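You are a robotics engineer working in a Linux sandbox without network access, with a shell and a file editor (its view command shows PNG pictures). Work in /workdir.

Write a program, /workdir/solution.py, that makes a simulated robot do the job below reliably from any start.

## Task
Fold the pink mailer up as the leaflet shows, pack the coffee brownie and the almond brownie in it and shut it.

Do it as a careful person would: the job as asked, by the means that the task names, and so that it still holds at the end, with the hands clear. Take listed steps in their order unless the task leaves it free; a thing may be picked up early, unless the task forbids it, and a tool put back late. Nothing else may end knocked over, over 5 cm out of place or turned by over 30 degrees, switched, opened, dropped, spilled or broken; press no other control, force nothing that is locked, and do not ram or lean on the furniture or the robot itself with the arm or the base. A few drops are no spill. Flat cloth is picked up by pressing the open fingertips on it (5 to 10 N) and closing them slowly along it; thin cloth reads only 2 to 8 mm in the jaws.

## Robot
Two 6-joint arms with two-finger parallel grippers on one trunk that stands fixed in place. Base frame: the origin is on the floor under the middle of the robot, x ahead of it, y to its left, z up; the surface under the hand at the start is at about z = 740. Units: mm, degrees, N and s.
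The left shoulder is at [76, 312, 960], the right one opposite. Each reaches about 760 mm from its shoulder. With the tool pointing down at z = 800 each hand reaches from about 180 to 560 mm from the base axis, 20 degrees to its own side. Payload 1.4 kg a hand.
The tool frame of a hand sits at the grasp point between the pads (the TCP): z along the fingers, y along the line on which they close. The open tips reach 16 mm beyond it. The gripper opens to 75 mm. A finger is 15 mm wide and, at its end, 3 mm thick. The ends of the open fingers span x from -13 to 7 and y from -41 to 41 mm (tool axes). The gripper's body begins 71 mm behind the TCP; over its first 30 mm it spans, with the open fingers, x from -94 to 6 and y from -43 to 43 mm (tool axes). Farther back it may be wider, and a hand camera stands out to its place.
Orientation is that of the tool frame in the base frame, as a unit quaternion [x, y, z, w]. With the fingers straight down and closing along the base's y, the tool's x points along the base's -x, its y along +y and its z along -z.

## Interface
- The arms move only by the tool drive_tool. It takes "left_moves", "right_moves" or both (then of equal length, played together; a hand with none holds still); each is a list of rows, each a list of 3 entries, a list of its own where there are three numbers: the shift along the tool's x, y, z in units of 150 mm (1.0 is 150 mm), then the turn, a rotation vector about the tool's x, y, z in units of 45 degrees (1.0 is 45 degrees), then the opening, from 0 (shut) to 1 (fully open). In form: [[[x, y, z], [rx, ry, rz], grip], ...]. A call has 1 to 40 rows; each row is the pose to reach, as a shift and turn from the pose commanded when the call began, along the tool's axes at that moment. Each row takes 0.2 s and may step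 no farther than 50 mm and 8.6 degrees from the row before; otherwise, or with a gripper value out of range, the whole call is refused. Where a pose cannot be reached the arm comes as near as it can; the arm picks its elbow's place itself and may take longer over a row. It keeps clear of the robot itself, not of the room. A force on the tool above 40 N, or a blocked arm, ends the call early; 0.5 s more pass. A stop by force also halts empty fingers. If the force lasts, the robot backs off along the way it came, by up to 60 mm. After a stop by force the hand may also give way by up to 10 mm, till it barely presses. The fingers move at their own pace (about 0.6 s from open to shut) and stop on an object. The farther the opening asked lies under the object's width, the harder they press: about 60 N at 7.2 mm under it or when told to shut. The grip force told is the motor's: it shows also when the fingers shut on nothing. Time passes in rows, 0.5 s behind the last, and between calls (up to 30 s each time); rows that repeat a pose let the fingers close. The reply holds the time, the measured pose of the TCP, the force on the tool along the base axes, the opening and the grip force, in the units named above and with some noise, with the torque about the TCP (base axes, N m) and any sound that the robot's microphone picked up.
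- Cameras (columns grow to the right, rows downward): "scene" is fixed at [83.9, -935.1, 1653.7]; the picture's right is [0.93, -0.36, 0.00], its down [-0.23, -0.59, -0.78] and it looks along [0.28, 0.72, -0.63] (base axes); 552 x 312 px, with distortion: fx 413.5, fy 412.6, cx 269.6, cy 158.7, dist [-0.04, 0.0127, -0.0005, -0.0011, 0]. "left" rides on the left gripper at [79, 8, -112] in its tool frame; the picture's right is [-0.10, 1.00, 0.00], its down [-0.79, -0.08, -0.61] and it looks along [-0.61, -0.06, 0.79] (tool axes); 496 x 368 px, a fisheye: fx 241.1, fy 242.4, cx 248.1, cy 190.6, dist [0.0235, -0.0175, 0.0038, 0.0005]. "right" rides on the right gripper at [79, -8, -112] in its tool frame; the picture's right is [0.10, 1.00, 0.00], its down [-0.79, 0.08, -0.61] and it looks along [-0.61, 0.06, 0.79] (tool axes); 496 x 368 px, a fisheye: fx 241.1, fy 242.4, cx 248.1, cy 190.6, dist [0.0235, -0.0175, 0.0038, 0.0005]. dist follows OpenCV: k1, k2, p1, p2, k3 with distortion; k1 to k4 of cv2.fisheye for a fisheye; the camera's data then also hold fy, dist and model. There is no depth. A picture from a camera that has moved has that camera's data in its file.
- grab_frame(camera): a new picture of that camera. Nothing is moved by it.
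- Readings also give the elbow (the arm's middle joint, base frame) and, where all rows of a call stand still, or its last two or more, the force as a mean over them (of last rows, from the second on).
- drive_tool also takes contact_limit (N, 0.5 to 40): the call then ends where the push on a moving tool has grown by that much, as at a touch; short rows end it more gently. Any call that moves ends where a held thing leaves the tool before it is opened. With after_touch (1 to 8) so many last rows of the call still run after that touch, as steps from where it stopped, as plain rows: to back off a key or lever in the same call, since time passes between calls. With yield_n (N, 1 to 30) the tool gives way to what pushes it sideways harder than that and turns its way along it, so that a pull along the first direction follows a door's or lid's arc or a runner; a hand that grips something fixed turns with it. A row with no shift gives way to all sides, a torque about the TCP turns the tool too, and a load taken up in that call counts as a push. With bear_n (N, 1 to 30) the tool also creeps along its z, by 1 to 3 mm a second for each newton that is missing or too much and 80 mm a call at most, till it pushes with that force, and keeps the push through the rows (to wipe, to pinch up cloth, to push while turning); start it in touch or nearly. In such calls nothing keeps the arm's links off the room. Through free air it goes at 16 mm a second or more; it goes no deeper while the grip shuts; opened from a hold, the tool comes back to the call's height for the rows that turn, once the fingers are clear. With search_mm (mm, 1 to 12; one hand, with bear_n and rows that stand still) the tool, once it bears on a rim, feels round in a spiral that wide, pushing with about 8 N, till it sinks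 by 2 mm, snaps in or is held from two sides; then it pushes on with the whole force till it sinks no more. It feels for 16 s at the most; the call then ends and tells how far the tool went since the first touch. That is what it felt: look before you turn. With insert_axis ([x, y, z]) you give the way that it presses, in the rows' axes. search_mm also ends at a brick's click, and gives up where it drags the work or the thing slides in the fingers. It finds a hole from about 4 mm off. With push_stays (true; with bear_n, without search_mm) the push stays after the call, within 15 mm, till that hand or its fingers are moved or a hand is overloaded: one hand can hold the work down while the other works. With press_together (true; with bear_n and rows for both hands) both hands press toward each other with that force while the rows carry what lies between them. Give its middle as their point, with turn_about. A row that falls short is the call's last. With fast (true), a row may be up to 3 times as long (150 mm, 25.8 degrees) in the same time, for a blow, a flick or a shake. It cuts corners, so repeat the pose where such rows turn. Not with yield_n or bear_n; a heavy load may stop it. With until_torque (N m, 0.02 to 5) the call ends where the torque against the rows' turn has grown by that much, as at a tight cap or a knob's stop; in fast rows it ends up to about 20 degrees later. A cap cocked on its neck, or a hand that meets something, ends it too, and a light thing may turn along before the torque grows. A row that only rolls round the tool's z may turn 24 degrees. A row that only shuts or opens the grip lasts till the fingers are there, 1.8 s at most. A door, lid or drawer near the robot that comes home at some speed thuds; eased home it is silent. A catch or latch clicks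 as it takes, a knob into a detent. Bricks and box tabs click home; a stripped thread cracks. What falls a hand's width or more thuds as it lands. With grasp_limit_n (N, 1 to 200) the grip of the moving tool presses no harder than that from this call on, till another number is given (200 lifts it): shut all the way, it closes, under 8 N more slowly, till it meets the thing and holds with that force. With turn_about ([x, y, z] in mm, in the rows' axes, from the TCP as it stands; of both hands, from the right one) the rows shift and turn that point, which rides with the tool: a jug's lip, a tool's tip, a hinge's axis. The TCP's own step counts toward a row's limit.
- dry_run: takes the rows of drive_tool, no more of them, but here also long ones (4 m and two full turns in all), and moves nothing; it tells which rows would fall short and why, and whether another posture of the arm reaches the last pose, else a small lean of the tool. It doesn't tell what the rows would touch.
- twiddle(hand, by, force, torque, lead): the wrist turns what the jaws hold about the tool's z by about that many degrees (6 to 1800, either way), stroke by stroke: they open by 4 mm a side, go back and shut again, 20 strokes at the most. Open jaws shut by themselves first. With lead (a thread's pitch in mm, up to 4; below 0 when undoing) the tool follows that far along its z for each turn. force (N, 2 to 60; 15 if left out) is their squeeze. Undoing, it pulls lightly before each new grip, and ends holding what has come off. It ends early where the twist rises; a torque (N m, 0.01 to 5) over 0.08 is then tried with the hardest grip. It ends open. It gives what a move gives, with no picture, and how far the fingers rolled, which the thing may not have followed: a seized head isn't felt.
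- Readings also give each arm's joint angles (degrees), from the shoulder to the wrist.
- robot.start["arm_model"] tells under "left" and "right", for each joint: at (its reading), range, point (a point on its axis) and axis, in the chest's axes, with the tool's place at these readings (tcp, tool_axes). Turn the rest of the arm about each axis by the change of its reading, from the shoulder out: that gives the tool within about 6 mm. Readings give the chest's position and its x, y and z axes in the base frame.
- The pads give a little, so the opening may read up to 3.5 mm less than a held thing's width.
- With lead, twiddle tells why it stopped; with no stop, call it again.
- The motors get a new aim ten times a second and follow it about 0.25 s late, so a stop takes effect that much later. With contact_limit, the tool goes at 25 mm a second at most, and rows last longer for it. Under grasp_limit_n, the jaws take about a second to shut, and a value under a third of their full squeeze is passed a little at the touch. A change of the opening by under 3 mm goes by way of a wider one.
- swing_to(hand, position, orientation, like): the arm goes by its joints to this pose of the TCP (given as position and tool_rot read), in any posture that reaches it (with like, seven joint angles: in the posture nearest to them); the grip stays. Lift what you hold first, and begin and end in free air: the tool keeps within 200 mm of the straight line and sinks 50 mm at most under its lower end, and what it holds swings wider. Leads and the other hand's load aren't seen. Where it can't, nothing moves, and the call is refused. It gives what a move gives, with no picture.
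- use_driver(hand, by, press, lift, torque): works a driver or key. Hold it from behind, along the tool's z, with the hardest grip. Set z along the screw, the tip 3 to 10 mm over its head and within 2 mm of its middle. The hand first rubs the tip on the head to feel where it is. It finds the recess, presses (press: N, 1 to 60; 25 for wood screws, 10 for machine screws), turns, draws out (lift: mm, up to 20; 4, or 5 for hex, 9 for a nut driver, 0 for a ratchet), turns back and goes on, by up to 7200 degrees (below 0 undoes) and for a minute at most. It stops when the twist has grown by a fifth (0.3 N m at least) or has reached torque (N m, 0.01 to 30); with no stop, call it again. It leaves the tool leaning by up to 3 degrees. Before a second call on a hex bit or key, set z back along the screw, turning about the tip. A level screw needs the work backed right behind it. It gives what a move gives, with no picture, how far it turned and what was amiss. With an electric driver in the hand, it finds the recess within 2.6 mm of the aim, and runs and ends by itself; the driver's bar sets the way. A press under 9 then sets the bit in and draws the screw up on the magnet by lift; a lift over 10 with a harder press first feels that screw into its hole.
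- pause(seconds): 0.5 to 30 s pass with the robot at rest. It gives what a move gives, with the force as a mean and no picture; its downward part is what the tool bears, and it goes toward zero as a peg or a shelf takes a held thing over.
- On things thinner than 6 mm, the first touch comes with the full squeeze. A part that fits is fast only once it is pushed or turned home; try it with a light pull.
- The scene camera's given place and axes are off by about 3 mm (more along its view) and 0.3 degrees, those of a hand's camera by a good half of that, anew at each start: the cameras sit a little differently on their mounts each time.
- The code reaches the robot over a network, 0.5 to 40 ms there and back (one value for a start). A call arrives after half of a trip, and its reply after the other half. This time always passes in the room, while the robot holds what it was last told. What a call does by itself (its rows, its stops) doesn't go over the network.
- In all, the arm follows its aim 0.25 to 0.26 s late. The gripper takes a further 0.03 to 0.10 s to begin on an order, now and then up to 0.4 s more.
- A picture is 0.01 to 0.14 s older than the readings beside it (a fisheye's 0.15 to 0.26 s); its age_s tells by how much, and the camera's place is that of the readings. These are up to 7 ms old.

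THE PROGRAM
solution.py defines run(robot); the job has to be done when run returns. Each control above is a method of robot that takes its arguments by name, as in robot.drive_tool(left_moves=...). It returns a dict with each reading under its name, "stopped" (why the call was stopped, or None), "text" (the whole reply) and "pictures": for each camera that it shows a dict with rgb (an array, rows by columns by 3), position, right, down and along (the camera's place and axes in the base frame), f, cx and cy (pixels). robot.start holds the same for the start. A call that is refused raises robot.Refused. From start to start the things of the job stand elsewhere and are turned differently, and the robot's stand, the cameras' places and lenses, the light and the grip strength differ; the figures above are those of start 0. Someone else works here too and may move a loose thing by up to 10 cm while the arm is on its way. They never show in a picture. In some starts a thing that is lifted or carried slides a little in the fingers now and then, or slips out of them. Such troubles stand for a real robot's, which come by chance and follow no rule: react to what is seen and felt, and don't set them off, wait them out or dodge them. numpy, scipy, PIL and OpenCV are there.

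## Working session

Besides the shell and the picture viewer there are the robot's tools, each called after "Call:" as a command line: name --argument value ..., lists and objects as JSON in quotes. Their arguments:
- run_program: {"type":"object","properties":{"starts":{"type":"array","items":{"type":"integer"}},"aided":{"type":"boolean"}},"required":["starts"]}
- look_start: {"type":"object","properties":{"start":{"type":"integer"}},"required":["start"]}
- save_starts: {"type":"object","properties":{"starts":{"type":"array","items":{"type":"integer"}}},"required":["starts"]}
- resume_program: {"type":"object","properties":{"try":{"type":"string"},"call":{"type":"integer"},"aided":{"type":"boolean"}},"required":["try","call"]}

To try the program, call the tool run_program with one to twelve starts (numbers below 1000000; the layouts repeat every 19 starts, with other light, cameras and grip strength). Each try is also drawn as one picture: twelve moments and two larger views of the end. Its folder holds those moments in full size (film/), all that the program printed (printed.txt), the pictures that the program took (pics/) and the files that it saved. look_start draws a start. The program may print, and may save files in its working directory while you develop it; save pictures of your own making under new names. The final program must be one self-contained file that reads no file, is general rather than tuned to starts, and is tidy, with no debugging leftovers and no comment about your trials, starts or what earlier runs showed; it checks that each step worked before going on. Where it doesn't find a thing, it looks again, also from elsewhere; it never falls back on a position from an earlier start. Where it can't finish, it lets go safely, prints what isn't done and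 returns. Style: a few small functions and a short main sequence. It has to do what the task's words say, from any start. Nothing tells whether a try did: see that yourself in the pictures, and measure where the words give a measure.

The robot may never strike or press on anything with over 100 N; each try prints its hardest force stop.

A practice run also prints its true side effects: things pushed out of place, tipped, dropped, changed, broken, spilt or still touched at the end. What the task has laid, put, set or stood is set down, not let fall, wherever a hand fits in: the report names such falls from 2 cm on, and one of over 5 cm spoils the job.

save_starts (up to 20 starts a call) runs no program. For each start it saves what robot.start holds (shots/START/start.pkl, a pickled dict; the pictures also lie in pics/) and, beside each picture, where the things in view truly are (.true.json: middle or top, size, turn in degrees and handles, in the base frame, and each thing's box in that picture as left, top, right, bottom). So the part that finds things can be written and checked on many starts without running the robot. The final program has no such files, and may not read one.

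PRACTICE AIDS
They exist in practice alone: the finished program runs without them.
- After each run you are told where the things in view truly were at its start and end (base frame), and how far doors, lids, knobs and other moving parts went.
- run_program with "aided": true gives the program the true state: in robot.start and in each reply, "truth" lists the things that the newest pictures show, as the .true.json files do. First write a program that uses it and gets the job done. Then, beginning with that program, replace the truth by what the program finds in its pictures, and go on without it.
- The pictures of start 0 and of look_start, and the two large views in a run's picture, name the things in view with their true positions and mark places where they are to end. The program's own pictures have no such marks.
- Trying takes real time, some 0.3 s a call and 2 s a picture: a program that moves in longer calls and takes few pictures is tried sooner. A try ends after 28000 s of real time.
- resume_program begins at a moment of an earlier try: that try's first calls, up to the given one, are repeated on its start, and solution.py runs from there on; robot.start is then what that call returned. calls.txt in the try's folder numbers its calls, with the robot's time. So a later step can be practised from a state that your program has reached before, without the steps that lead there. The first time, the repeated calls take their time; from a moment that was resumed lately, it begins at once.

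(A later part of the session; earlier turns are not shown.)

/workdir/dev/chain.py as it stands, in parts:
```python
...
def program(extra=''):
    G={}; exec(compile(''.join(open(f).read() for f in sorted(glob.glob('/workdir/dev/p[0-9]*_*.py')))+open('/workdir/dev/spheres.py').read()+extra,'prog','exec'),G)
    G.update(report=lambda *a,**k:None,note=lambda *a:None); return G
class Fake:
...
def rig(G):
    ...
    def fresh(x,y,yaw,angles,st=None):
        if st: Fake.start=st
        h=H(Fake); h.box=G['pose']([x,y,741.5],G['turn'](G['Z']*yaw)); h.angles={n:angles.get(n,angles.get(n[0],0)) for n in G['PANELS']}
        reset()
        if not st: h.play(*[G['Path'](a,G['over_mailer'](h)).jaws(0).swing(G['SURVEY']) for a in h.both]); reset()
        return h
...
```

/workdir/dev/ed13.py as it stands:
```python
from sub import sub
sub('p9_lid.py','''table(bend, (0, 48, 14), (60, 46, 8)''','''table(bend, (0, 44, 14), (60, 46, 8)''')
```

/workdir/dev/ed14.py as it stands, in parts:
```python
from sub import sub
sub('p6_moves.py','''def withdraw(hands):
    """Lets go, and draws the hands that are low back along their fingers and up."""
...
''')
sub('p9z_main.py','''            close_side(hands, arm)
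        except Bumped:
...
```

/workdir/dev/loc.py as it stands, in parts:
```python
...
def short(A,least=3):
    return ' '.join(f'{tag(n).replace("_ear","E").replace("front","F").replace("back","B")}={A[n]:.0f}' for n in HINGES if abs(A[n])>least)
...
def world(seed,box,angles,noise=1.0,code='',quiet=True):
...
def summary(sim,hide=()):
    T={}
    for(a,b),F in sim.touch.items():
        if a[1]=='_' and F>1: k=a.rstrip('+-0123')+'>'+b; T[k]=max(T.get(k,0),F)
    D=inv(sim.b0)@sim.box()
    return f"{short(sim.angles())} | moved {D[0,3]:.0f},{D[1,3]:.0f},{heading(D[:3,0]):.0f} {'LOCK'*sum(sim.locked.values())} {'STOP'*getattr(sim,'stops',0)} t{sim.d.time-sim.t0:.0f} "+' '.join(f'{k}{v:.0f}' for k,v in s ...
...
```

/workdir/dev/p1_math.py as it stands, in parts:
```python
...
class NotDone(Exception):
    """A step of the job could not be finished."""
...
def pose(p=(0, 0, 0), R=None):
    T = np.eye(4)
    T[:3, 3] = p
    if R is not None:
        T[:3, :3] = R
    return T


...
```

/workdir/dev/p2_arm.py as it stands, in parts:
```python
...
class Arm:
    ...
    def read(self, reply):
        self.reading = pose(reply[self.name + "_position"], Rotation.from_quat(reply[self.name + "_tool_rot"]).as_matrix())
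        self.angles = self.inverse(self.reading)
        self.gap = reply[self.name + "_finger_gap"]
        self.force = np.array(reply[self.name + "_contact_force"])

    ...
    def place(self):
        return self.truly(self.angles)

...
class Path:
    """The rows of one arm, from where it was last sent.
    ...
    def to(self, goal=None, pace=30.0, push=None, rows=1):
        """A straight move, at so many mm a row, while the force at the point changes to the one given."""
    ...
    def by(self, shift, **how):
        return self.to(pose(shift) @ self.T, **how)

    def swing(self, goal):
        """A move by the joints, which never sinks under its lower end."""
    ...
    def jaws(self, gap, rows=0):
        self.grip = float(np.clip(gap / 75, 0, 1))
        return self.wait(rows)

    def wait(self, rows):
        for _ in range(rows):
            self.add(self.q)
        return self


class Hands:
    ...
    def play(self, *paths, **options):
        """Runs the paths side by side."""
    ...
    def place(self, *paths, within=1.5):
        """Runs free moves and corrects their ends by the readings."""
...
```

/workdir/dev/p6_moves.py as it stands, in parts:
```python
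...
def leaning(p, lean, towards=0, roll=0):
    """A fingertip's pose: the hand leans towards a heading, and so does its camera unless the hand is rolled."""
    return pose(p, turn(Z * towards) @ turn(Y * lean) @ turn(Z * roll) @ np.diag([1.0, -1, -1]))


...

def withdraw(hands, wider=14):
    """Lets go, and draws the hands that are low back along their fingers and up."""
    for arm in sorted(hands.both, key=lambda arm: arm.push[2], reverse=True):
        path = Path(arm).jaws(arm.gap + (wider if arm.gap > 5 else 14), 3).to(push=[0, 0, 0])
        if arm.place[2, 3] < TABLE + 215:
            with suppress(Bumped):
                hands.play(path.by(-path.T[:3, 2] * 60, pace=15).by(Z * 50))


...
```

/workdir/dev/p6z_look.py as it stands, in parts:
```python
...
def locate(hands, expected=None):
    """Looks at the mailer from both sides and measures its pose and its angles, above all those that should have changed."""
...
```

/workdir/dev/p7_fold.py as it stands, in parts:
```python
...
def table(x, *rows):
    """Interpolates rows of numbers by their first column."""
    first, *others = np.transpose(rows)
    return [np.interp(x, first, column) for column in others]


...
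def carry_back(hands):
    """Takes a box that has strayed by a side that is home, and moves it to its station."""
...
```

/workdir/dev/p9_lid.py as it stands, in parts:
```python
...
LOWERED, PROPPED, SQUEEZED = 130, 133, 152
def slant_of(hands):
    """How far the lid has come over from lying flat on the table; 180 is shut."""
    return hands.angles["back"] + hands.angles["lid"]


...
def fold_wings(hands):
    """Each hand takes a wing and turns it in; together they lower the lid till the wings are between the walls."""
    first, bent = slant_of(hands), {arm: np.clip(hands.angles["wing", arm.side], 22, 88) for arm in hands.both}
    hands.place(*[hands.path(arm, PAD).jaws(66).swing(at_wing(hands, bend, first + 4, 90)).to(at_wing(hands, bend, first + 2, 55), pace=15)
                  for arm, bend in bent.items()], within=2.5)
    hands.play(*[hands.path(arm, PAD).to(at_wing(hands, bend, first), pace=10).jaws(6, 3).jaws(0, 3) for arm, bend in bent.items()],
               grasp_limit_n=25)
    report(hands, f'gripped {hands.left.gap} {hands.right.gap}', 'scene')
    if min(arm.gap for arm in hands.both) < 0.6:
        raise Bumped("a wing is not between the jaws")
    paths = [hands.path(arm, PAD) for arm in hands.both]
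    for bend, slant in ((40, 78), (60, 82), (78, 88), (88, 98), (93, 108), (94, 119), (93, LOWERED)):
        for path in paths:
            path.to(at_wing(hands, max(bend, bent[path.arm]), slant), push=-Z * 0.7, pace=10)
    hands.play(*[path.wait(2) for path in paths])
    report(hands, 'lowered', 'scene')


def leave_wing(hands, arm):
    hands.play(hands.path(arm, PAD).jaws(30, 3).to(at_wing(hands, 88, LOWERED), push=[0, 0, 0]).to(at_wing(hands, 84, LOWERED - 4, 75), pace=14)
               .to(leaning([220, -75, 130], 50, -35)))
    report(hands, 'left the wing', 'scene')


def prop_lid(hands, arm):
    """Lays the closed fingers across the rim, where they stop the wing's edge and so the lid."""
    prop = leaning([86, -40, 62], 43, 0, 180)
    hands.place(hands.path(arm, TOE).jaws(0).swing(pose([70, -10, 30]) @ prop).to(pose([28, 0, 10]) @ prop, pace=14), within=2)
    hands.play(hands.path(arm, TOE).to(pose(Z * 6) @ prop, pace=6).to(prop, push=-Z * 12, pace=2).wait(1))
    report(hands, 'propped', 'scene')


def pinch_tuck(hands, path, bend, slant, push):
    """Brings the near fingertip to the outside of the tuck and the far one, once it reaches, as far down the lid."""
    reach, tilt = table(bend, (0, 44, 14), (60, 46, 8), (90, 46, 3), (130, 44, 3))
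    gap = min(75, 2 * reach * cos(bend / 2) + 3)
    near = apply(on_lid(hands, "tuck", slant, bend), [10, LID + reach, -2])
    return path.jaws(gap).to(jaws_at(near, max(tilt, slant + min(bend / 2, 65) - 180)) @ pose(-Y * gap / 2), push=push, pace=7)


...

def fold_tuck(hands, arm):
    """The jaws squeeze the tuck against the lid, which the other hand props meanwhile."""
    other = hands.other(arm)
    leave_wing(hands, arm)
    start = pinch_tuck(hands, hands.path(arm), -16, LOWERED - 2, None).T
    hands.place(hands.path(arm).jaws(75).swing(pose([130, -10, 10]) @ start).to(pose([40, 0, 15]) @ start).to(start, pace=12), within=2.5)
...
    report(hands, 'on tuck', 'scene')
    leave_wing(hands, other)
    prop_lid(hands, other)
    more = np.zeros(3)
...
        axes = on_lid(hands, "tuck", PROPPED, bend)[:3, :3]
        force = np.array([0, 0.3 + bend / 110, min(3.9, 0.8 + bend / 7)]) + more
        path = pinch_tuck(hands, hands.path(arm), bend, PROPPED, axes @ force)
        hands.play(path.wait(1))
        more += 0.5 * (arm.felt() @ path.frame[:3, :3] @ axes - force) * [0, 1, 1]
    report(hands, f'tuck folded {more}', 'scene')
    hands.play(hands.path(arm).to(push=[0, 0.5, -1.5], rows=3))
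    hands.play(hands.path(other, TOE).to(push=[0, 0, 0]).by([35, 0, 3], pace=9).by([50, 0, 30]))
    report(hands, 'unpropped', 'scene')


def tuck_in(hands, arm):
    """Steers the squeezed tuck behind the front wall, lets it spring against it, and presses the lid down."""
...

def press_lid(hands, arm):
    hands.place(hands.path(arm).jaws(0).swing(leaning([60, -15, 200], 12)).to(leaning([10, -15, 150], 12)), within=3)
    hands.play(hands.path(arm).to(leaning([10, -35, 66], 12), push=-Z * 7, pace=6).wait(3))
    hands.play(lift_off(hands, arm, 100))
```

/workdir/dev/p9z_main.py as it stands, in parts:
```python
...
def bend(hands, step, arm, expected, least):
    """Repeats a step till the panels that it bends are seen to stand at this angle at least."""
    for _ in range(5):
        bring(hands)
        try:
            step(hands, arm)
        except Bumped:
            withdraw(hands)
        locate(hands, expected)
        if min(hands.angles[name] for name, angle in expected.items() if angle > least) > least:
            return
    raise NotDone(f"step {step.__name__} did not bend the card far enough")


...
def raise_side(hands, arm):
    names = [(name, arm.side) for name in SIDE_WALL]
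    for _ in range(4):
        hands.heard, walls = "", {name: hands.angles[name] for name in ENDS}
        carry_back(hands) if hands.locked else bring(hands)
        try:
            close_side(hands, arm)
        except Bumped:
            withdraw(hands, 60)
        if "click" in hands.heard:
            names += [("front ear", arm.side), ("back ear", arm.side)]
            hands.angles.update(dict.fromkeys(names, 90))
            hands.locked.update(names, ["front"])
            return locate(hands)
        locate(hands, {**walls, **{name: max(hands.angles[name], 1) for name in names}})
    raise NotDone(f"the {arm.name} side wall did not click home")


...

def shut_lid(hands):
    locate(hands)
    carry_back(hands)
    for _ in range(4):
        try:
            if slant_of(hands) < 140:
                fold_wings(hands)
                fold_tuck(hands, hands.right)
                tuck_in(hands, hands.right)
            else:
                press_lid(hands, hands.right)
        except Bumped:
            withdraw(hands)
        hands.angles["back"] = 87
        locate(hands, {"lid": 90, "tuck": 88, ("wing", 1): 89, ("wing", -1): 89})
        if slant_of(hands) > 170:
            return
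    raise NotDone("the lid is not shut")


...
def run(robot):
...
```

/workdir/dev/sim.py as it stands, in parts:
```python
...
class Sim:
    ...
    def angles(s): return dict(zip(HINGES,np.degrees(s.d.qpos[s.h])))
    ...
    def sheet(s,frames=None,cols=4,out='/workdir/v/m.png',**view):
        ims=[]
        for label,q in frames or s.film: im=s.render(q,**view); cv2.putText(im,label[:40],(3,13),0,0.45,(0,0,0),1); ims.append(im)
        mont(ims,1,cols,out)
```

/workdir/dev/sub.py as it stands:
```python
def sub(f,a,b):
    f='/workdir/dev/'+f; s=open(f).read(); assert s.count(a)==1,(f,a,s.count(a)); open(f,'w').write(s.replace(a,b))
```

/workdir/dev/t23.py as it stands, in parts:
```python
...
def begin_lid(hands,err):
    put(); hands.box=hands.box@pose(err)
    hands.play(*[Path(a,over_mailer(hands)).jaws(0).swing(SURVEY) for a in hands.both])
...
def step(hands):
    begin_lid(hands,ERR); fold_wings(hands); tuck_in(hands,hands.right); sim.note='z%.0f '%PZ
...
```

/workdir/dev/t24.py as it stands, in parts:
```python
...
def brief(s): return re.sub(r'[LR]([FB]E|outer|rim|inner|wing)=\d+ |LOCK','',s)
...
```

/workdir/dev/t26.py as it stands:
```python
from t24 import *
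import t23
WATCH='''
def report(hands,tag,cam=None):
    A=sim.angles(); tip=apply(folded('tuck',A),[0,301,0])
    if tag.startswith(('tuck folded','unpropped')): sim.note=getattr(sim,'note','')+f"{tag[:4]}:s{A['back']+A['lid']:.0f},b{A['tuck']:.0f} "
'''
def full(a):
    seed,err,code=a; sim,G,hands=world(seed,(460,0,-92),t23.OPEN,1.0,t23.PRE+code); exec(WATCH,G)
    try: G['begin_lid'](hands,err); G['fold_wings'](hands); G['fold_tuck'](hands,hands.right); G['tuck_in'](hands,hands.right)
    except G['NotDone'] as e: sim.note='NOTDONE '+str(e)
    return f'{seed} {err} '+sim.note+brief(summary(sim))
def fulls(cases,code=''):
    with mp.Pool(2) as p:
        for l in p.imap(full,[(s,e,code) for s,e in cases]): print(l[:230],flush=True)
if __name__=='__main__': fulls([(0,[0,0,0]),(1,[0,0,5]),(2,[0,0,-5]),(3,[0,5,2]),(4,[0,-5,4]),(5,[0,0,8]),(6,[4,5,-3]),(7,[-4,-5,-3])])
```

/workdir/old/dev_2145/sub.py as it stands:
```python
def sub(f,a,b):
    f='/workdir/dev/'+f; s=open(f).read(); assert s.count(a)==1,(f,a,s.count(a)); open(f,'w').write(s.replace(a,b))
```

```bash
cd /workdir/dev; cat > ed15.py <<'E'
from sub import sub
sub('p6_moves.py','''def withdraw(hands, wider=14):
    """Lets go, and draws the hands that are low back along their fingers and up."""
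    for arm in sorted(hands.both, key=lambda arm: arm.push[2], reverse=True):
        path = Path(arm).jaws(arm.gap + (wider if arm.gap > 5 else 14), 3).to(push=[0, 0, 0])
''','''def withdraw(hands, first=None):
    """Lets go, and draws the hands that are low back along their fingers and up. One may go first, and opens wide if it grips."""
    for arm in sorted(hands.both, key=lambda arm: arm is not first):
        path = Path(arm).jaws(arm.gap + (60 if arm is first and arm.gap > 5 else 14), 3).to(push=[0, 0, 0])
''')
sub('p9z_main.py','''withdraw(hands, 60)''','''withdraw(hands, arm)''')
sub('p9z_main.py','''            step(hands, arm)
        except Bumped:
            withdraw(hands)
''','''            step(hands, arm)
        except Bumped:
            withdraw(hands, arm)
''')
E
python3 ed15.py; sleep 45; cat /tmp/t27.out; cat > t28.py <<'E'
from t26 import *
sim,G,hands=world(5,(460,0,-92),t23.OPEN,1.0,t23.PRE,quiet=False)
G['begin_lid'](hands,[0,0,8]); G['fold_wings'](hands)
class Stop(Exception): pass
rep=G['report']
def r(h,tag,cam=None):
    rep(h,tag,cam)
    if tag=='propped': raise Stop
G['report']=r; sim.film=[]; sim.every=5
try: G['fold_tuck'](hands,hands.right)
except Stop: pass
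sim.sheet(frames=sim.film[3:19],eye=(-600,-150,200),at=(0,0,140),span=380)
E
python3 t28.py | cut -c1-250
```

```text
5 [0, 0, 8] tuck:s132,b-15 unpr:s132,b-14 F=86 B=89 lid=76 tuck=-24 | moved -4,10,1   t66 told22 | l_finger>Lwing:21 r_finger>Rwing:20 r_finger>tuck:6 l_finger>Lrim:7 r_finger>lid:9 r_body>tuck:6
8 [0, 0, 0] tuck:s131,b151 unpr:s131,b150 F=86 B=87 lid=91 tuck=87 | moved -1,5,2   t69 limit-7 told20 | r_finger>Rwing:16 l_finger>Lwing:16 r_finger>tuck:6 l_finger>Lrim:8 r_finger>lid:10
9 [0, 6, -4] tuck:s128,b154 unpr:s128,b153 F=86 B=86 lid=91 tuck=87 | moved -1,5,1   t66 told22 | l_finger>Lwing:15 r_finger>Rwing:16 r_finger>tuck:6 l_finger>Lrim:9 r_finger>lid:14
10 [0, -6, 5] tuck:s134,b130 unpr:s135,b129 F=86 B=86 lid=92 tuck=86 | moved -8,15,8   t66 told21 | r_finger>Rwing:18 l_finger>Lwing:17 r_finger>tuck:10 l_finger>Lrim:16 r_finger>lid:20 r_finger>front:2
11 [3, 0, 3] tuck:s127,b144 unpr:s127,b143 F=86 B=86 lid=91 tuck=87 | moved -4,15,5   t66 told21 | l_finger>Lwing:16 r_finger>Rwing:18 r_finger>tuck:8 l_finger>Lrim:15 r_finger>lid:16
12 [0, 0, -7] tuck:s132,b154 unpr:s133,b153 F=86 B=88 lid=90 tuck=89 | moved 5,7,3   t66 told21 | r_finger>Rwing:14 l_finger>Lwing:13 r_finger>tuck:6 l_finger>Lrim:12 r_finger>lid:21

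real	2m22.383s
user	4m23.668s
sys	0m0.142s
gripped 2.9709374454272908 2.977180233025092: F=86 B=85 lid=-11 RFE=90 RBE=90 Rwing=22 Router=90 Rrim=80 Rinner=100 LFE=90 LBE=90 Lwing=22 Louter=90 Lrim=80 Linner=100 || brownie0>floor:0.8@-1,-18,1 brownie1>floor:0.8@-0,32,1 Rfront_ear>Rrim:2.5@96,-
lowered: F=86 B=86 lid=44 RFE=90 RBE=90 Rwing=93 Router=90 Rrim=80 Rinner=100 LFE=90 LBE=90 Lwing=93 Louter=90 Lrim=80 Linner=100 | l off[ 0 -2 -2] g3 | r off[-1 -1  1] g3 || brownie0>floor:0.8@-1,-19,1 brownie1>floor:0.8@-0,30,1 Rfront_ear>Rrim:3.0@
left the wing: F=86 B=87 lid=43 RFE=90 RBE=90 Rwing=88 Router=90 Rrim=80 Rinner=100 LFE=90 LBE=90 Lwing=91 Louter=90 Lrim=80 Linner=100 | l off[-2 -2 -2] g3 || brownie0>floor:0.8@-1,-20,1 brownie1>floor:0.8@-1,29,1 Rfront_ear>Rrim:2.5@96,-33,62 Rfron
on tuck: F=86 B=87 lid=43 tuck=7 RFE=90 RBE=90 Rwing=88 Router=90 Rrim=80 Rinner=100 LFE=90 LBE=90 Lwing=90 Louter=90 Lrim=80 Linner=100 | l off[-2 -2 -2] g3 || brownie0>floor:0.6@-6,-19,2 brownie1>floor:0.6@-6,30,2 Rfront_ear>Rrim:2.6@96,-33,62 Rfro
left the wing: F=86 B=87 lid=43 tuck=8 RFE=90 RBE=89 Rwing=88 Router=90 Rrim=80 Rinner=100 LFE=90 LBE=89 Lwing=88 Louter=90 Lrim=80 Linner=100 || brownie0>floor:0.8@-2,-20,1 brownie1>floor:0.8@-1,29,1 Rfront_ear>Rrim:2.5@96,-33,62 Rfront_ear>Rinner:2
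propped: F=86 B=87 lid=43 tuck=8 RFE=90 RBE=89 Rwing=88 Router=90 Rrim=80 Rinner=100 LFE=90 LBE=90 Lwing=88 Louter=90 Lrim=80 Linner=100 | l off[-4 -4 -5] g-1 || brownie0>floor:0.8@-2,-20,1 brownie1>floor:0.8@-1,29,1 Rfront_ear>Rrim:3.6@96,-33,62 Rfr
```

View /workdir/v/m.png

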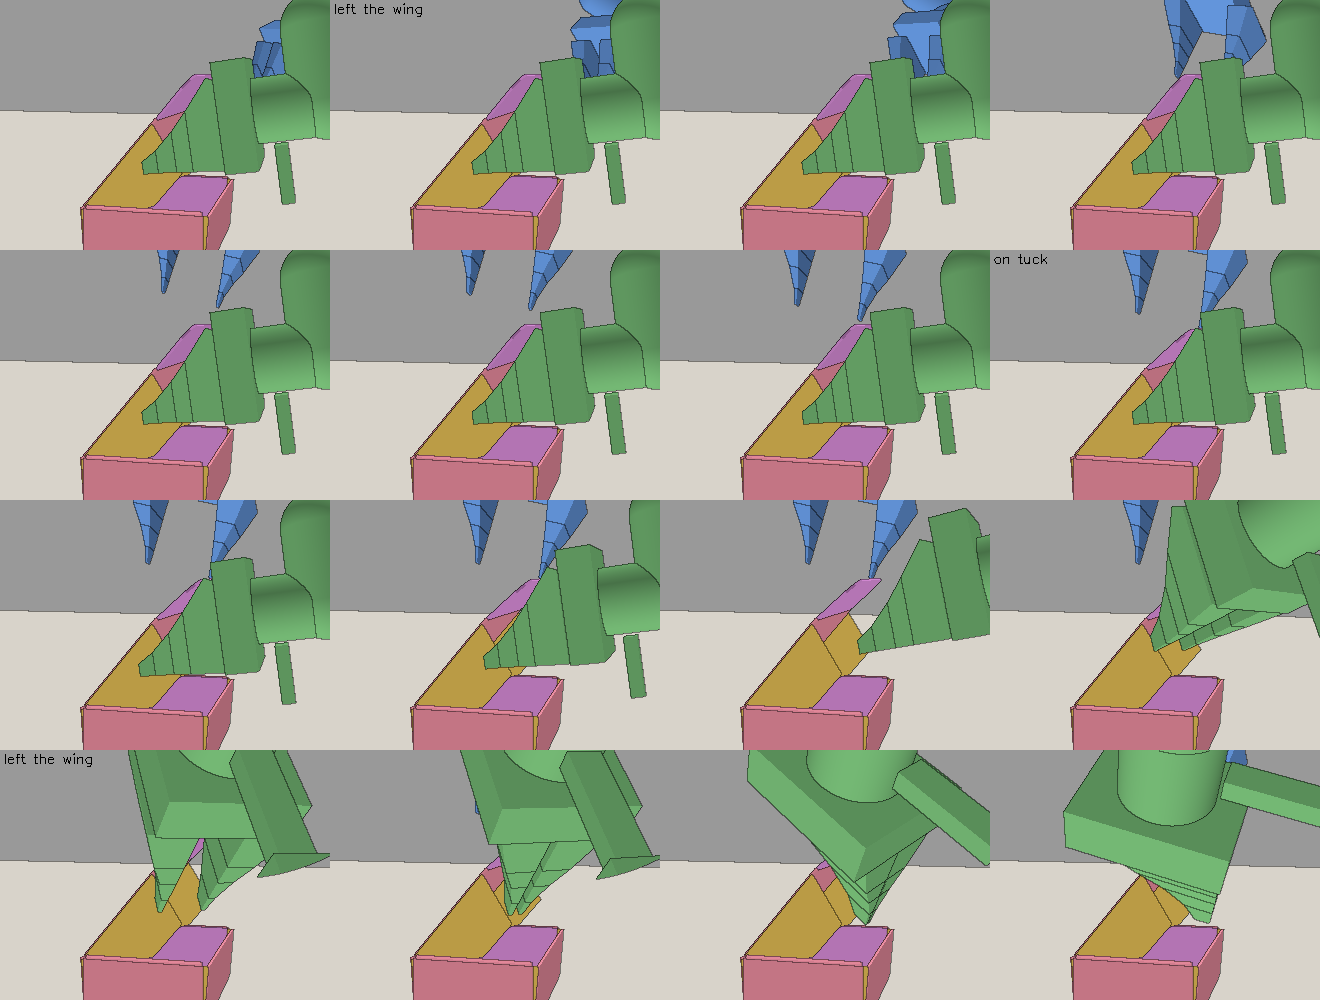

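```bash
cd /workdir/dev; python3 - <<'E'
s=open('p9_lid.py').read()
a=s.index('def fold_tuck'); b=s.index('    more = np.zeros(3)')
s=s[:a]+'''def reach_tuck(hands, arm):
    """Sets the near fingertip of the open jaws on the tuck, which keeps the lid from rising."""
    start = pinch_tuck(hands, hands.path(arm), -16, LOWERED - 2, None).T
    hands.place(hands.path(arm).jaws(75).swing(pose([130, -10, 10]) @ start).to(pose([40, 0, 15]) @ start).to(start, pace=12), within=2.5)
    hands.play(pinch_tuck(hands, hands.path(arm), 5, LOWERED, -Z * 0.6).wait(1))
    report(hands, 'on tuck', 'scene')


def fold_tuck(hands, arm):
    """The jaws squeeze the tuck against the lid, which the other hand props meanwhile."""
    other = hands.other(arm)
    prop_lid(hands, other)
'''+s[b:]
s=s.replace('table(bend, (0, 44, 14), (60, 46, 8)','table(bend, (0, 39, 14), (60, 46, 8)')
s=s.replace('first, bent = slant_of(hands), {','first, bent = min(slant_of(hands), 122), {')
s=s.replace('''def press_lid(''','''def raise_lid(hands, arm):
    """Gets a fingertip under a tuck that has stayed outside, and lifts the lid by it."""
    def at(v, z):
        return leaning([55, v, z], 66, -42, -90)

    hands.place(hands.path(arm).jaws(0).swing(pose([110, -20, 80]) @ at(-76, 26)).to(pose([80, -10, 0]) @ at(-76, 26), pace=15), within=3)
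    path = hands.path(arm).to(at(-76, 26), pace=10)
    for v, z in ((-73, 66), (-62, 92), (-46, 120), (-28, 144), (-14, 158)):
        path.to(at(v, z), pace=8)
    hands.play(path.wait(2))
    report(hands, 'lid raised', 'scene')
    hands.play(hands.path(arm).to(at(-26, 138), pace=8).by([110, -20, 0], pace=15))


def press_lid(''')
open('p9_lid.py','w').write(s)
s=open('p9z_main.py').read()
a=s.index('def shut_lid'); b=s.index('STEPS =')
s=s[:a]+'''def close_lid(hands, arm):
    """Does what is left to do of wings, tuck and lid."""
    if slant_of(hands) > 158 and hands.angles["tuck"] > 75:
        return press_lid(hands, arm)
    if slant_of(hands) > 124:
        raise_lid(hands, arm)
        locate(hands, {"lid": 36, "tuck": 50})
    carry_back(hands) if slant_of(hands) < 100 else None
    if slant_of(hands) < 115 or min(hands.angles["wing", side] for side in (1, -1)) < 70:
        fold_wings(hands)
        leave_wing(hands, arm)
        reach_tuck(hands, arm)
        leave_wing(hands, hands.other(arm))
    else:
        reach_tuck(hands, arm)
    fold_tuck(hands, arm)
    tuck_in(hands, arm)


def shut_lid(hands):
    locate(hands)
    for _ in range(4):
        try:
            close_lid(hands, hands.right)
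        except Bumped:
            withdraw(hands)
        hands.angles["back"] = 87
        locate(hands, {"lid": 90, "tuck": 88, ("wing", 1): 89, ("wing", -1): 89})
        if slant_of(hands) > 170 and hands.angles["tuck"] > 70:
            return
    raise NotDone("the lid is not shut with its tuck inside")


'''+s[b:]
open('p9z_main.py','w').write(s)
E
cat > t29.py <<'E'
from t26 import *
CODE=t23.PRE+'''
def step(hands):
    begin_lid(hands,[0,0,0]); sim.note=''
    if FULL: close_lid(hands,hands.right)
    else: raise_lid(hands,hands.right)
'''
W={('wing',1):88,('wing',-1):88}
def state(lid,tuck): return {**t23.OPEN,'back':88,'lid':lid,'tuck':tuck,**W}
def go(a):
    seed,lid,tuck,full=a; sim,G,hands=world(seed,(455,0,-93),state(lid,tuck),1.0,CODE+f'FULL={full}')
    j=sim.m.joint('lid').qposadr[0]; sim.m.qpos_spring[j]=np.radians(.575*(90-27))
    for w in('Rwing','Lwing'): sim.m.qpos_spring[sim.m.joint(w).qposadr[0]]=np.radians(62)
    sim.run(0.5); G['locate'](hands); before=brief(short(sim.angles())+' ')
    try: G['step'](hands)
    except G['NotDone'] as e: sim.note='NOTDONE '+str(e)
    return f'{seed} {before}=> '+sim.note+brief(summary(sim))
def gos(cases):
    with mp.Pool(2) as p:
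        for l in p.imap(go,cases): print(l[:250],flush=True)
if __name__=='__main__': gos([(0,58,70,0),(1,86,32,0),(2,88,2,0),(3,48,82,0),(4,72,50,0),(5,75,-20,0)])
E
time python3 t29.py
```

```text
0 F=85 B=86 lid=57 tuck=70 => F=85 B=86 lid=27 tuck=63 | moved -3,3,0   t21 limit0 trunk16 | r_finger>tuck:1
1 F=86 B=86 lid=86 tuck=32 => F=86 B=86 lid=37 tuck=23 | moved -2,2,-0   t24 limit0 trunk-6 | r_finger>table:33 r_finger>tuck:1
2 F=86 B=86 lid=76 => F=86 B=86 lid=40 | moved -1,1,0   t21 limit0 trunk22 | r_finger>tuck:1
3 F=85 B=86 lid=45 tuck=82 => F=85 B=86 lid=24 tuck=74 | moved -2,5,2   t21 limit0 trunk10 | r_finger>front:2 r_finger>tuck:1
4 F=86 B=86 lid=71 tuck=50 => F=86 B=86 lid=32 tuck=44 | moved -4,3,0   t21 limit0 trunk25 | r_finger>tuck:1
5 F=86 B=86 lid=73 tuck=-8 => F=86 B=86 lid=40 tuck=-8 | moved -1,2,1   t21 limit0 trunk21 | r_finger>front:1
real	0m41.307s
user	1m12.219s
sys	0m0.120s
```

```bash
cd /workdir/dev; cat > t30.py <<'E'
from chain import *
import re
src=open('p9_lid.py').read(); fn=src[src.index('def raise_lid'):src.index('def press_lid')]
for lean,yaw in ((66,-42),(60,-30),(66,-25),(56,-25),(72,-20),(60,-15),(50,-30)):
    out=[]
    for x,y,w in ((445,0,-95),(465,-15,-88),(440,10,-99)):
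        G=program(fn.replace('[55, v, z], 66, -42',f'[62, v, z], {lean}, {yaw}').replace('-76','-83').replace('[110, -20, 80]','[110, 0, 80]').replace('[80, -10, 0]','[70, -6, 6]').replace('[110, -20, 0]','[100, -10, 0]')); fresh,W,reset=rig(G); h=fresh(x,y,w,{}); G['raise_lid'](h,h.right); out.append(f"trunk{W['trunk']:.0f} lim{W['limit']:.0f}@{W['at']['limit'][10:]} tab{W['table']:.0f} told{W['told']:.0f}")
    print(lean,yaw,out)
E
python3 t30.py
```

```text
66 -42 ['trunk-2 lim0@5.25/29 tab-11 told206', 'trunk49 lim3@9.7/32 tab19 told212', 'trunk-19 lim0@5.22/29 tab-39 told204']
60 -30 ['trunk34 lim14@5.25/28 tab30 told207', 'trunk77 lim20@5.0/27 tab30 told213', 'trunk17 lim7@5.23/28 tab30 told205']
66 -25 ['trunk35 lim8@9.7/32 tab19 told207', 'trunk80 lim20@5.0/26 tab19 told212', 'trunk18 lim0@9.0/32 tab18 told205']
56 -25 ['trunk41 lim19@5.25/27 tab35 told208', 'trunk85 lim20@5.0/26 tab35 told214', 'trunk24 lim13@5.24/27 tab35 told205']
72 -20 ['trunk39 lim1@9.7/32 tab8 told208', 'trunk86 lim14@5.19/26 tab8 told213', 'trunk15 lim0@5.26/28 tab-12 told206']
60 -15 ['trunk51 lim22@5.0/25 tab30 told209', 'trunk98 lim19@5.0/24 tab30 told215', 'trunk32 lim19@5.23/26 tab30 told205']
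50 -30 ['trunk42 lim18@5.25/27 tab38 told209', 'trunk83 lim20@5.0/26 tab38 told214', 'trunk26 lim13@5.24/27 tab38 told206']
```

```bash
cd /workdir/dev; python3 - <<'E'
s=open('p9_lid.py').read()
s=s.replace('[55, v, z], 66, -42','[60, v, z], 62, -20').replace('at(-76, 26)','at(-84, 24)').replace('[110, -20, 80]','[110, 0, 80]').replace('[80, -10, 0]','[70, -6, 6]').replace('.by([110, -20, 0], pace=15)','.by([100, -10, 0], pace=15)')
s=s.replace('((-73, 66), (-62, 92), (-46, 120), (-28, 144), (-14, 158))','((-82, 60), (-70, 90), (-52, 118), (-34, 140), (-20, 154))').replace('at(-26, 138)','at(-34, 134)')
open('p9_lid.py','w').write(s)
E
time python3 t29.py; python3 -c "
from t29 import *
gos([(0,58,70,1),(1,86,32,1),(2,88,2,1),(3,48,82,1)])"
```

```text
0 F=85 B=86 lid=57 tuck=70 => F=85 B=86 lid=32 tuck=64 | moved -9,8,0   t20  | r_finger>tuck:2
1 F=86 B=86 lid=86 tuck=32 => F=86 B=86 lid=40 tuck=26 | moved -4,4,0   t21  | r_finger>front:2 r_finger>tuck:1
2 F=86 B=86 lid=76 => F=86 B=86 lid=42 | moved -3,5,2   t20  | r_finger>tuck:1
3 F=85 B=86 lid=45 tuck=82 => F=85 B=86 lid=26 tuck=76 | moved -5,6,1   t20  | r_finger>tuck:1
4 F=86 B=86 lid=71 tuck=50 => F=86 B=86 lid=37 tuck=45 | moved -9,8,0   t20  | r_finger>front:2 r_finger>tuck:1
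5 F=86 B=86 lid=73 tuck=-8 => F=86 B=86 lid=43 tuck=-7 | moved -6,7,1   t20  | r_finger>front:2 r_finger>tuck:2
0 F=85 B=86 lid=57 tuck=70 => F=86 B=85 tuck=55 | moved -14,4,0   t66 told20 | r_finger>tuck:30 l_finger>Lrim:8 r_wrist>tuck:1
1 F=86 B=86 lid=86 tuck=32 => F=86 B=90 lid=92 tuck=87 | moved -6,16,4   t66 told20 | r_finger>front:5 r_finger>tuck:12 l_finger>Lrim:9 l_finger>Lwing:2 r_finger>lid:10
2 F=86 B=86 lid=76 => F=86 B=90 lid=92 tuck=88 | moved -7,16,4   t64 told23 | r_finger>tuck:8 l_finger>Lrim:11 l_finger>Lwing:4 r_finger>lid:10 r_finger>front:4
3 F=85 B=86 lid=45 tuck=82 => F=86 B=86 tuck=60 | moved -23,13,4   t85 told23 | r_finger>tuck:17 l_finger>tuck:11 l_finger>Lwing:31 r_finger>Rwing:34 l_finger>Lrim:19 r_finger>front:4 r_body>tuck:1
real	0m38.453s
user	1m10.569s
sys	0m0.154s
```

```bash
cd /workdir/dev; cat > ed16.py <<'E'
from sub import sub
sub('p9_lid.py','''    start = pinch_tuck(hands, hands.path(arm), -16, LOWERED - 2, None).T
''','''    bend = hands.angles["tuck"]
    start = pinch_tuck(hands, hands.path(arm), bend - 16, slant_of(hands) - 2, None).T
''')
sub('p9_lid.py','''hands.path(arm), 5, LOWERED, -Z * 0.6)''','''hands.path(arm), bend + 5, LOWERED, -Z * 0.6)''')
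sub('p9_lid.py','''    for bend in (12, 22, 36, 52, 68, 84, 100, 115, 130, 142, SQUEEZED):
''','''    for bend in [bend for bend in (12, 22, 36, 52, 68, 84, 100, 115, 130, 142, SQUEEZED) if bend > hands.angles["tuck"]]:
''')
sub('p9_lid.py','''    report(hands, 'lowered', 'scene')
''','''    hands.angles["lid"] = LOWERED - hands.angles["back"]
    report(hands, 'lowered', 'scene')
''')
sub('p9_lid.py','''        return leaning([60, v, z], 62, -20, -90)
''','''        return leaning([60, v, min(z, 168 - 0.3 * hands.angles["tuck"])], 62, -20, -90)
''')
sub('p9z_main.py','''    carry_back(hands) if slant_of(hands) < 100 else None
    if slant_of(hands) < 115 or min(hands.angles["wing", side] for side in (1, -1)) < 70:
''','''    if slant_of(hands) < 108 or min(hands.angles["wing", side] for side in (1, -1)) < 70:
''')
sub('p9z_main.py','''def shut_lid(hands):
    locate(hands)
''','''def shut_lid(hands):
    locate(hands)
    carry_back(hands)
''')
E
python3 ed16.py;  python3 -c "
from t29 import *
gos([(0,58,70,1),(3,48,82,1),(4,72,50,1),(6,55,66,1)])"
```

```text
0 F=85 B=86 lid=57 tuck=70 => NOTDONE stopped: the force on the tool passed its limit at 40 NF=86 B=86 lid=23 tuck=180 | moved -25,-6,8   t54 told20 | r_finger>tuck:62 l_finger>Lrim:8 r_finger>lid:66
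3 F=85 B=86 lid=45 tuck=82 => F=86 B=86 lid=14 tuck=75 | moved -14,-58,2   t61 told20 | r_finger>tuck:61 r_finger>lid:55 l_finger>Lrim:8 r_body>tuck:13
4 F=86 B=86 lid=71 tuck=50 => F=86 B=89 lid=93 tuck=86 | moved -20,28,6   t61 told21 | r_finger>front:4 r_finger>tuck:11 l_finger>Lrim:15 l_finger>Lwing:5 r_finger>lid:11
6 F=85 B=86 lid=56 tuck=63 => F=86 B=90 lid=92 tuck=88 | moved -9,15,2   t62 told20 | r_finger>tuck:9 l_finger>Lrim:11 l_finger>Lwing:3 r_finger>lid:10 r_finger>front:3
```

```bash
cd /workdir/dev; cat > t31.py <<'E'
from t29 import *
seed,lid,tuck=3,48,82
sim,G,hands=world(seed,(455,0,-93),state(lid,tuck),1.0,CODE+'FULL=1',quiet=False)
j=sim.m.joint('lid').qposadr[0]; sim.m.qpos_spring[j]=np.radians(.575*(90-27))
for w in('Rwing','Lwing'): sim.m.qpos_spring[sim.m.joint(w).qposadr[0]]=np.radians(62)
sim.run(0.5); G['locate'](hands); G['begin_lid'](hands,[0,0,0]); G['raise_lid'](hands,hands.right); G['locate'](hands)
sim.film=[]; sim.every=3; G['reach_tuck'](hands,hands.right); n=len(sim.film)
sim.every=4
try: G['fold_tuck'](hands,hands.right)
except Exception as e: print(e)
print(len(sim.film),n); F=sim.film; sim.sheet(frames=F[max(0,n-6):n]+F[-14:-4],eye=(600,-100,200),at=(0,0,140),span=380)
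E
python3 t31.py | sed 's/[LR][FB]E=[0-9]* //g; s/[LR]\(outer\|rim\|inner\)=[0-9]* //g' | cut -c1-140
```

```text
lid raised: F=85 B=86 lid=30 tuck=78 Rwing=86 Lwing=86 || brownie0>floor:0.8@0,-19,1 brownie1>floor:0.8@0,31,1 Rfront_ear>Rrim:6.7@96,-33,62
on tuck: F=85 B=86 lid=36 tuck=78 Rwing=87 Lwing=87 || brownie0>floor:0.8@0,-19,1 brownie1>floor:0.8@0,31,1 Rfront_ear>Rrim:6.5@96,-33,62 Rf
propped: F=85 B=86 lid=36 tuck=78 Rwing=87 Lwing=87 | l off[-1 -2  0] g-1 || brownie0>floor:0.8@0,-20,1 brownie1>floor:0.8@0,30,1 Rfront_ear
tuck folded [ 0.   9.8 -6.4]: F=86 B=86 lid=18 tuck=126 Rwing=72 Lwing=71 | l off[-1 -3  0] g-1 || brownie0>floor:0.8@2,-19,1 brownie1>floor
unpropped: F=86 B=87 lid=17 tuck=125 Rwing=71 Lwing=69 | l off[-3  4  3] g-1 || brownie0>floor:0.8@0,-19,1 brownie1>floor:0.8@0,31,1 Rfront_
43 15
```

View /workdir/v/m.png

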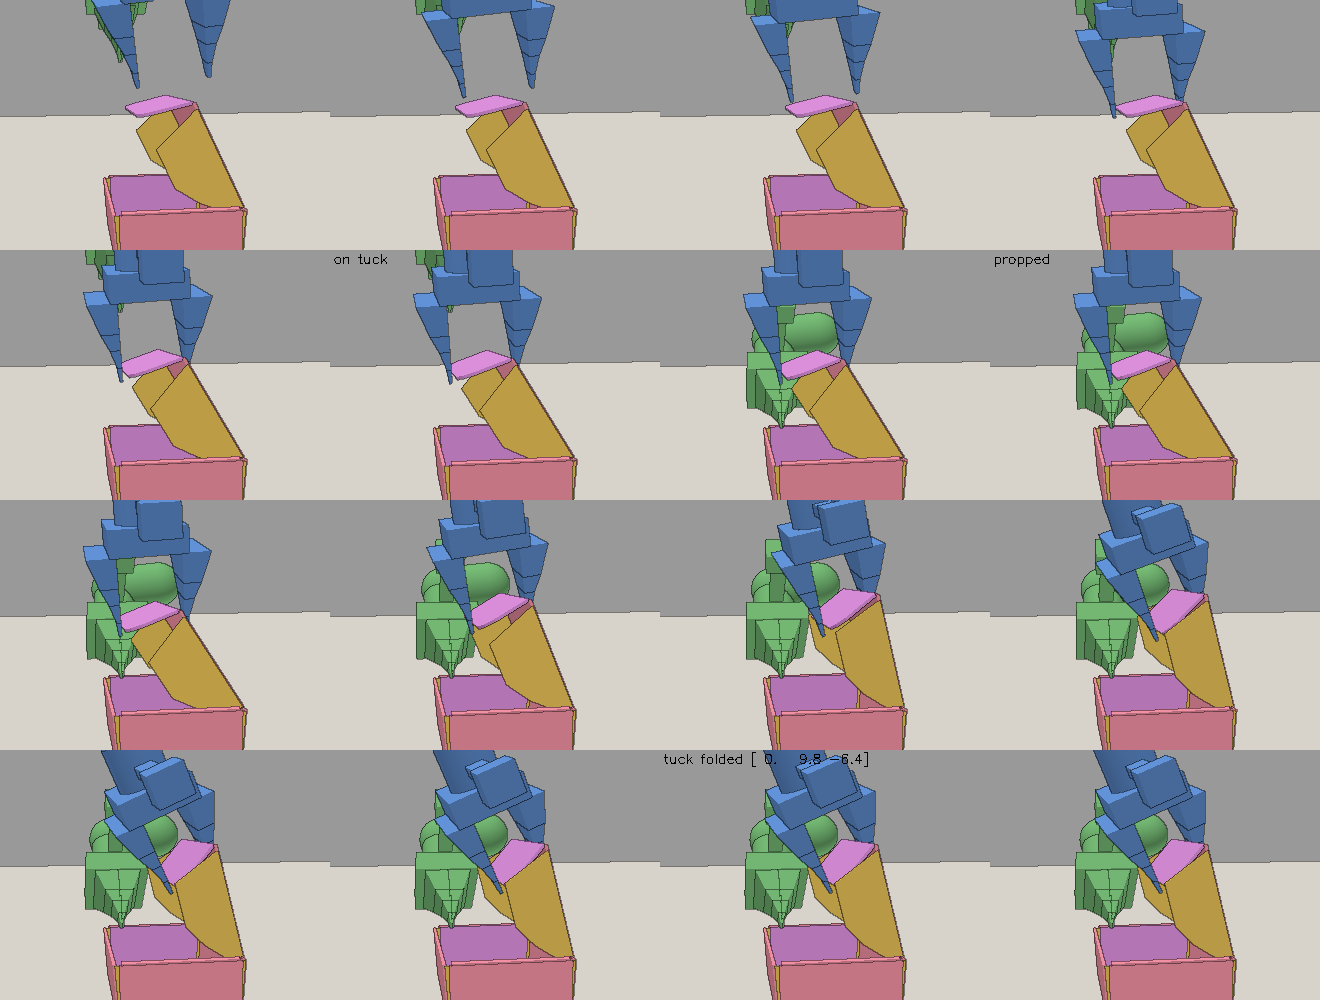

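```bash
cd /workdir/dev; cat > ed17.py <<'E'
from sub import sub
sub('p9_lid.py','''    hands.play(pinch_tuck(hands, hands.path(arm), bend + 5, LOWERED, -Z * 0.6).wait(1))
''','''    path = pinch_tuck(hands, hands.path(arm), bend + 5, slant_of(hands), -Z * 0.6)
    hands.play(pinch_tuck(hands, path, bend + 5, LOWERED, None).wait(1))
''')
sub('p9_lid.py','''    reach, tilt = table(bend, (0, 39, 14), (60, 46, 8), (90, 46, 3), (130, 44, 3))
''','''    reach, tilt = table(bend, (0, 46, 14), (60, 46, 8), (90, 46, 3), (130, 44, 3))
    reach -= np.interp(bend - hands.angles["tuck"], (5, 60), (7, 0))
''')
sub('p9_lid.py','''168 - 0.3 * hands.angles["tuck"]''','''166 - 0.33 * hands.angles["tuck"]''')
E
python3 ed17.py;  python3 -c "
from t29 import *
gos([(0,58,70,1),(3,48,82,1),(7,60,75,1),(6,55,66,1)])"; python3 chain.py 0 9 18 12 7 5
```

```text
0 F=85 B=86 lid=57 tuck=70 => F=86 B=89 lid=93 tuck=87 | moved -12,25,5   t61 told20 | r_finger>tuck:10 l_finger>Lrim:14 r_finger>lid:16 l_finger>Lwing:3
3 F=85 B=86 lid=45 tuck=82 => F=86 B=90 lid=92 tuck=88 | moved -9,22,6   t60 told20 | r_finger>tuck:8 r_finger>lid:11 l_finger>Lrim:10 l_finger>Lwing:2
7 F=85 B=86 lid=58 tuck=73 => F=86 B=89 lid=93 tuck=87 | moved -11,20,3   t61 told20 | r_finger>tuck:8 l_finger>Lrim:10 r_finger>lid:15 l_finger>Lwing:2 r_finger>front:3
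6 F=85 B=86 lid=56 tuck=63 => F=86 B=90 lid=92 tuck=88 | moved -9,14,3   t62 told20 | r_finger>tuck:7 l_finger>Lrim:9 l_finger>Lwing:3 r_finger>lid:10 r_finger>front:3
0 F698 t734

9 F592 t756
   raise_back t44 trunk=26@hold:4.8/12
   turn_ears t76 far+1 
18 F610 t753
   clear_table t50 limit=-7@set_down:3.10/13
12 F613 t760

7 F642 t739

5 F769 t746
```

```bash
cd /workdir; grep -h -B1 "SUPERVISED" runs/052_start*/log.txt | grep fit | cut -c1-210; ls dev/ed1[0-9].py; tail -32 dev/p9z_main.py
```

```text
#382 fit 1.00 0.2s true(448,-7,-94) err(4.9,2.1,0.8) F=84[88] B=84 Lid=-4 Rfe=90 Rbe=90 Ro=90 Rr=83[90] Ri=98[90] Lfe=86 Lbe=79[85]
#325 fit 0.76 0.7s true(313,-177,-1) err(-200.7,168.5,-123.6) F=83[126] B=83 Rfe=90[85] Rbe=90[85] Ro=90[-8] Rr=68[-2] Ri=112[4] Lfe=89 Lbe=78[85]
#330 fit 0.39 0.4s true(252,-218,-3) err(-47.2,-13.6,15.9) F=83 B=83 Rfe=90 Rbe=90 Ro=90[96] Rr=68 Ri=112 Lfe=89 Lbe=78
#344 fit 0.89 0.4s true(234,-311,3) err(23.0,27.8,-6.2) B=67[83] Rbe=86[90] Ri=66[112] Lfe=89 Lbe=79[15] Lo=35[0] Li=28[63]
#168 fit -0.27 0.2s true(396,-12,-119) err(-177.7,117.7,21.7) B=17[-1] Rbe=22[0] Lfe=-4[0]
#559 fit 0.99 0.2s true(453,-19,-97) err(8.1,-1.5,-0.6) F=84[88] B=84 Rfe=90 Rbe=90 Ro=90 Rr=80[90] Ri=100[90] Lfe=76[85] Lbe=70[87]
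#380 fit 0.99 0.2s true(449,0,-95) err(6.0,-0.3,0.8) F=84[88] B=84 Lid=-7 Rfe=90 Rbe=90 Ro=90 Rr=80[90] Ri=100[90] Lfe=90 Lbe=80[85]
#284 fit 0.98 0.6s true(433,-5,-88) err(0.3,1.3,-0.3) Rfe=89[85] Rbe=71[85] Ri=14 Lfe=87 Lbe=80[85] Li=15
#327 fit 0.99 0.2s true(449,-9,-92) err(5.2,2.7,0.2) F=89 B=85 Lid=-1[-4] Rfe=90 Rbe=90 Ro=90 Rr=90 Ri=91 Lbe=79
#404 fit 1.00 0.2s true(442,-5,-91) err(5.4,1.4,0.5) F=84[88] B=84 Lid=-2 Rfe=90 Rbe=90 Ro=90 Rr=82[90] Ri=99[90] Lfe=90
#356 fit 0.99 0.2s true(446,-3,-94) err(7.0,4.3,1.0) F=84[88] B=84 Lid=-1 Rfe=90 Rbe=90 Ro=90 Rr=80[90] Ri=100[90] Lbe=78[84]
#492 fit 0.95 0.4s true(441,3,-99) err(-1.9,-5.6,1.0) Tk=48 Rfe=90 Rbe=90 Rw=88 Ro=90 Rr=80[90] Ri=99[90] Lfe=90 Lw=88 Lo=90 Lr=80[90] Li=99[90]
#551 fit 0.96 0.4s true(536,-26,-101) err(0.2,4.3,-0.0) Tk=82 Rfe=90 Rbe=90 Rw=49[59] Ro=90 Rr=83[90] Ri=97[90] Lfe=90 Lw=52[85] Lo=90 Lr=88 Li=91
#189 fit 0.79 0.3s true(352,19,-139) err(-38.7,-84.0,32.2) B=64[74] Lid=1[-6]
#585 fit 0.80 0.6s true(462,-92,-32) err(17.6,102.5,-75.7) F=84[88] Rfe=90 Rbe=90 Ro=90 Rr=83[90] Ri=96[90] Lfe=90 Lbe=90 Lw=94[70] Lo=90 Lr=80[90] Li=99[90]
#314 fit 0.96 0.7s true(430,-9,-91) err(-0.5,4.5,0.5) Lid=-4 Rfe=90 Rbe=90 Ro=90 Rr=81[90] Ri=98[90] Lfe=85[10] Lbe=77[85] Li=14
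#314 fit 0.67 0.6s true(430,-9,-91) err(-41.4,34.9,22.0) Lid=-4[6] Rfe=90 Rbe=90 Ro=90 Rr=81[90] Ri=98[90] Lfe=85 Lbe=77[84] Li=14[-6]
#323 fit 0.98 0.3s true(441,-2,-93) err(2.6,4.7,0.5) F=91[88] B=90 Lid=-4 Rfe=90 Rbe=90 Ro=90 Rr=86[81] Ri=94[98] Lbe=77
dev/ed10.py
dev/ed11.py
dev/ed12.py
dev/ed13.py
dev/ed14.py
dev/ed15.py
dev/ed16.py
dev/ed17.py
        reach_tuck(hands, arm)
    fold_tuck(hands, arm)
    tuck_in(hands, arm)


def shut_lid(hands):
    locate(hands)
    carry_back(hands)
    for _ in range(4):
        try:
            close_lid(hands, hands.right)
        except Bumped:
            withdraw(hands)
        hands.angles["back"] = 87
        locate(hands, {"lid": 90, "tuck": 88, ("wing", 1): 89, ("wing", -1): 89})
        if slant_of(hands) > 170 and hands.angles["tuck"] > 70:
            return
    raise NotDone("the lid is not shut with its tuck inside")


STEPS = (calibrate, clear_table, begin_back, raise_back, raise_front, turn_ears, raise_sides, pack_both, shut_lid)


def run(robot):
    hands = Hands(robot)
    try:
        for step in STEPS:
            step(hands)
    except (NotDone, robot.Refused) as trouble:
        print(f"Not done, from {step.__name__} on: {trouble}")
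        with suppress(NotDone, robot.Refused):
            withdraw(hands)
```

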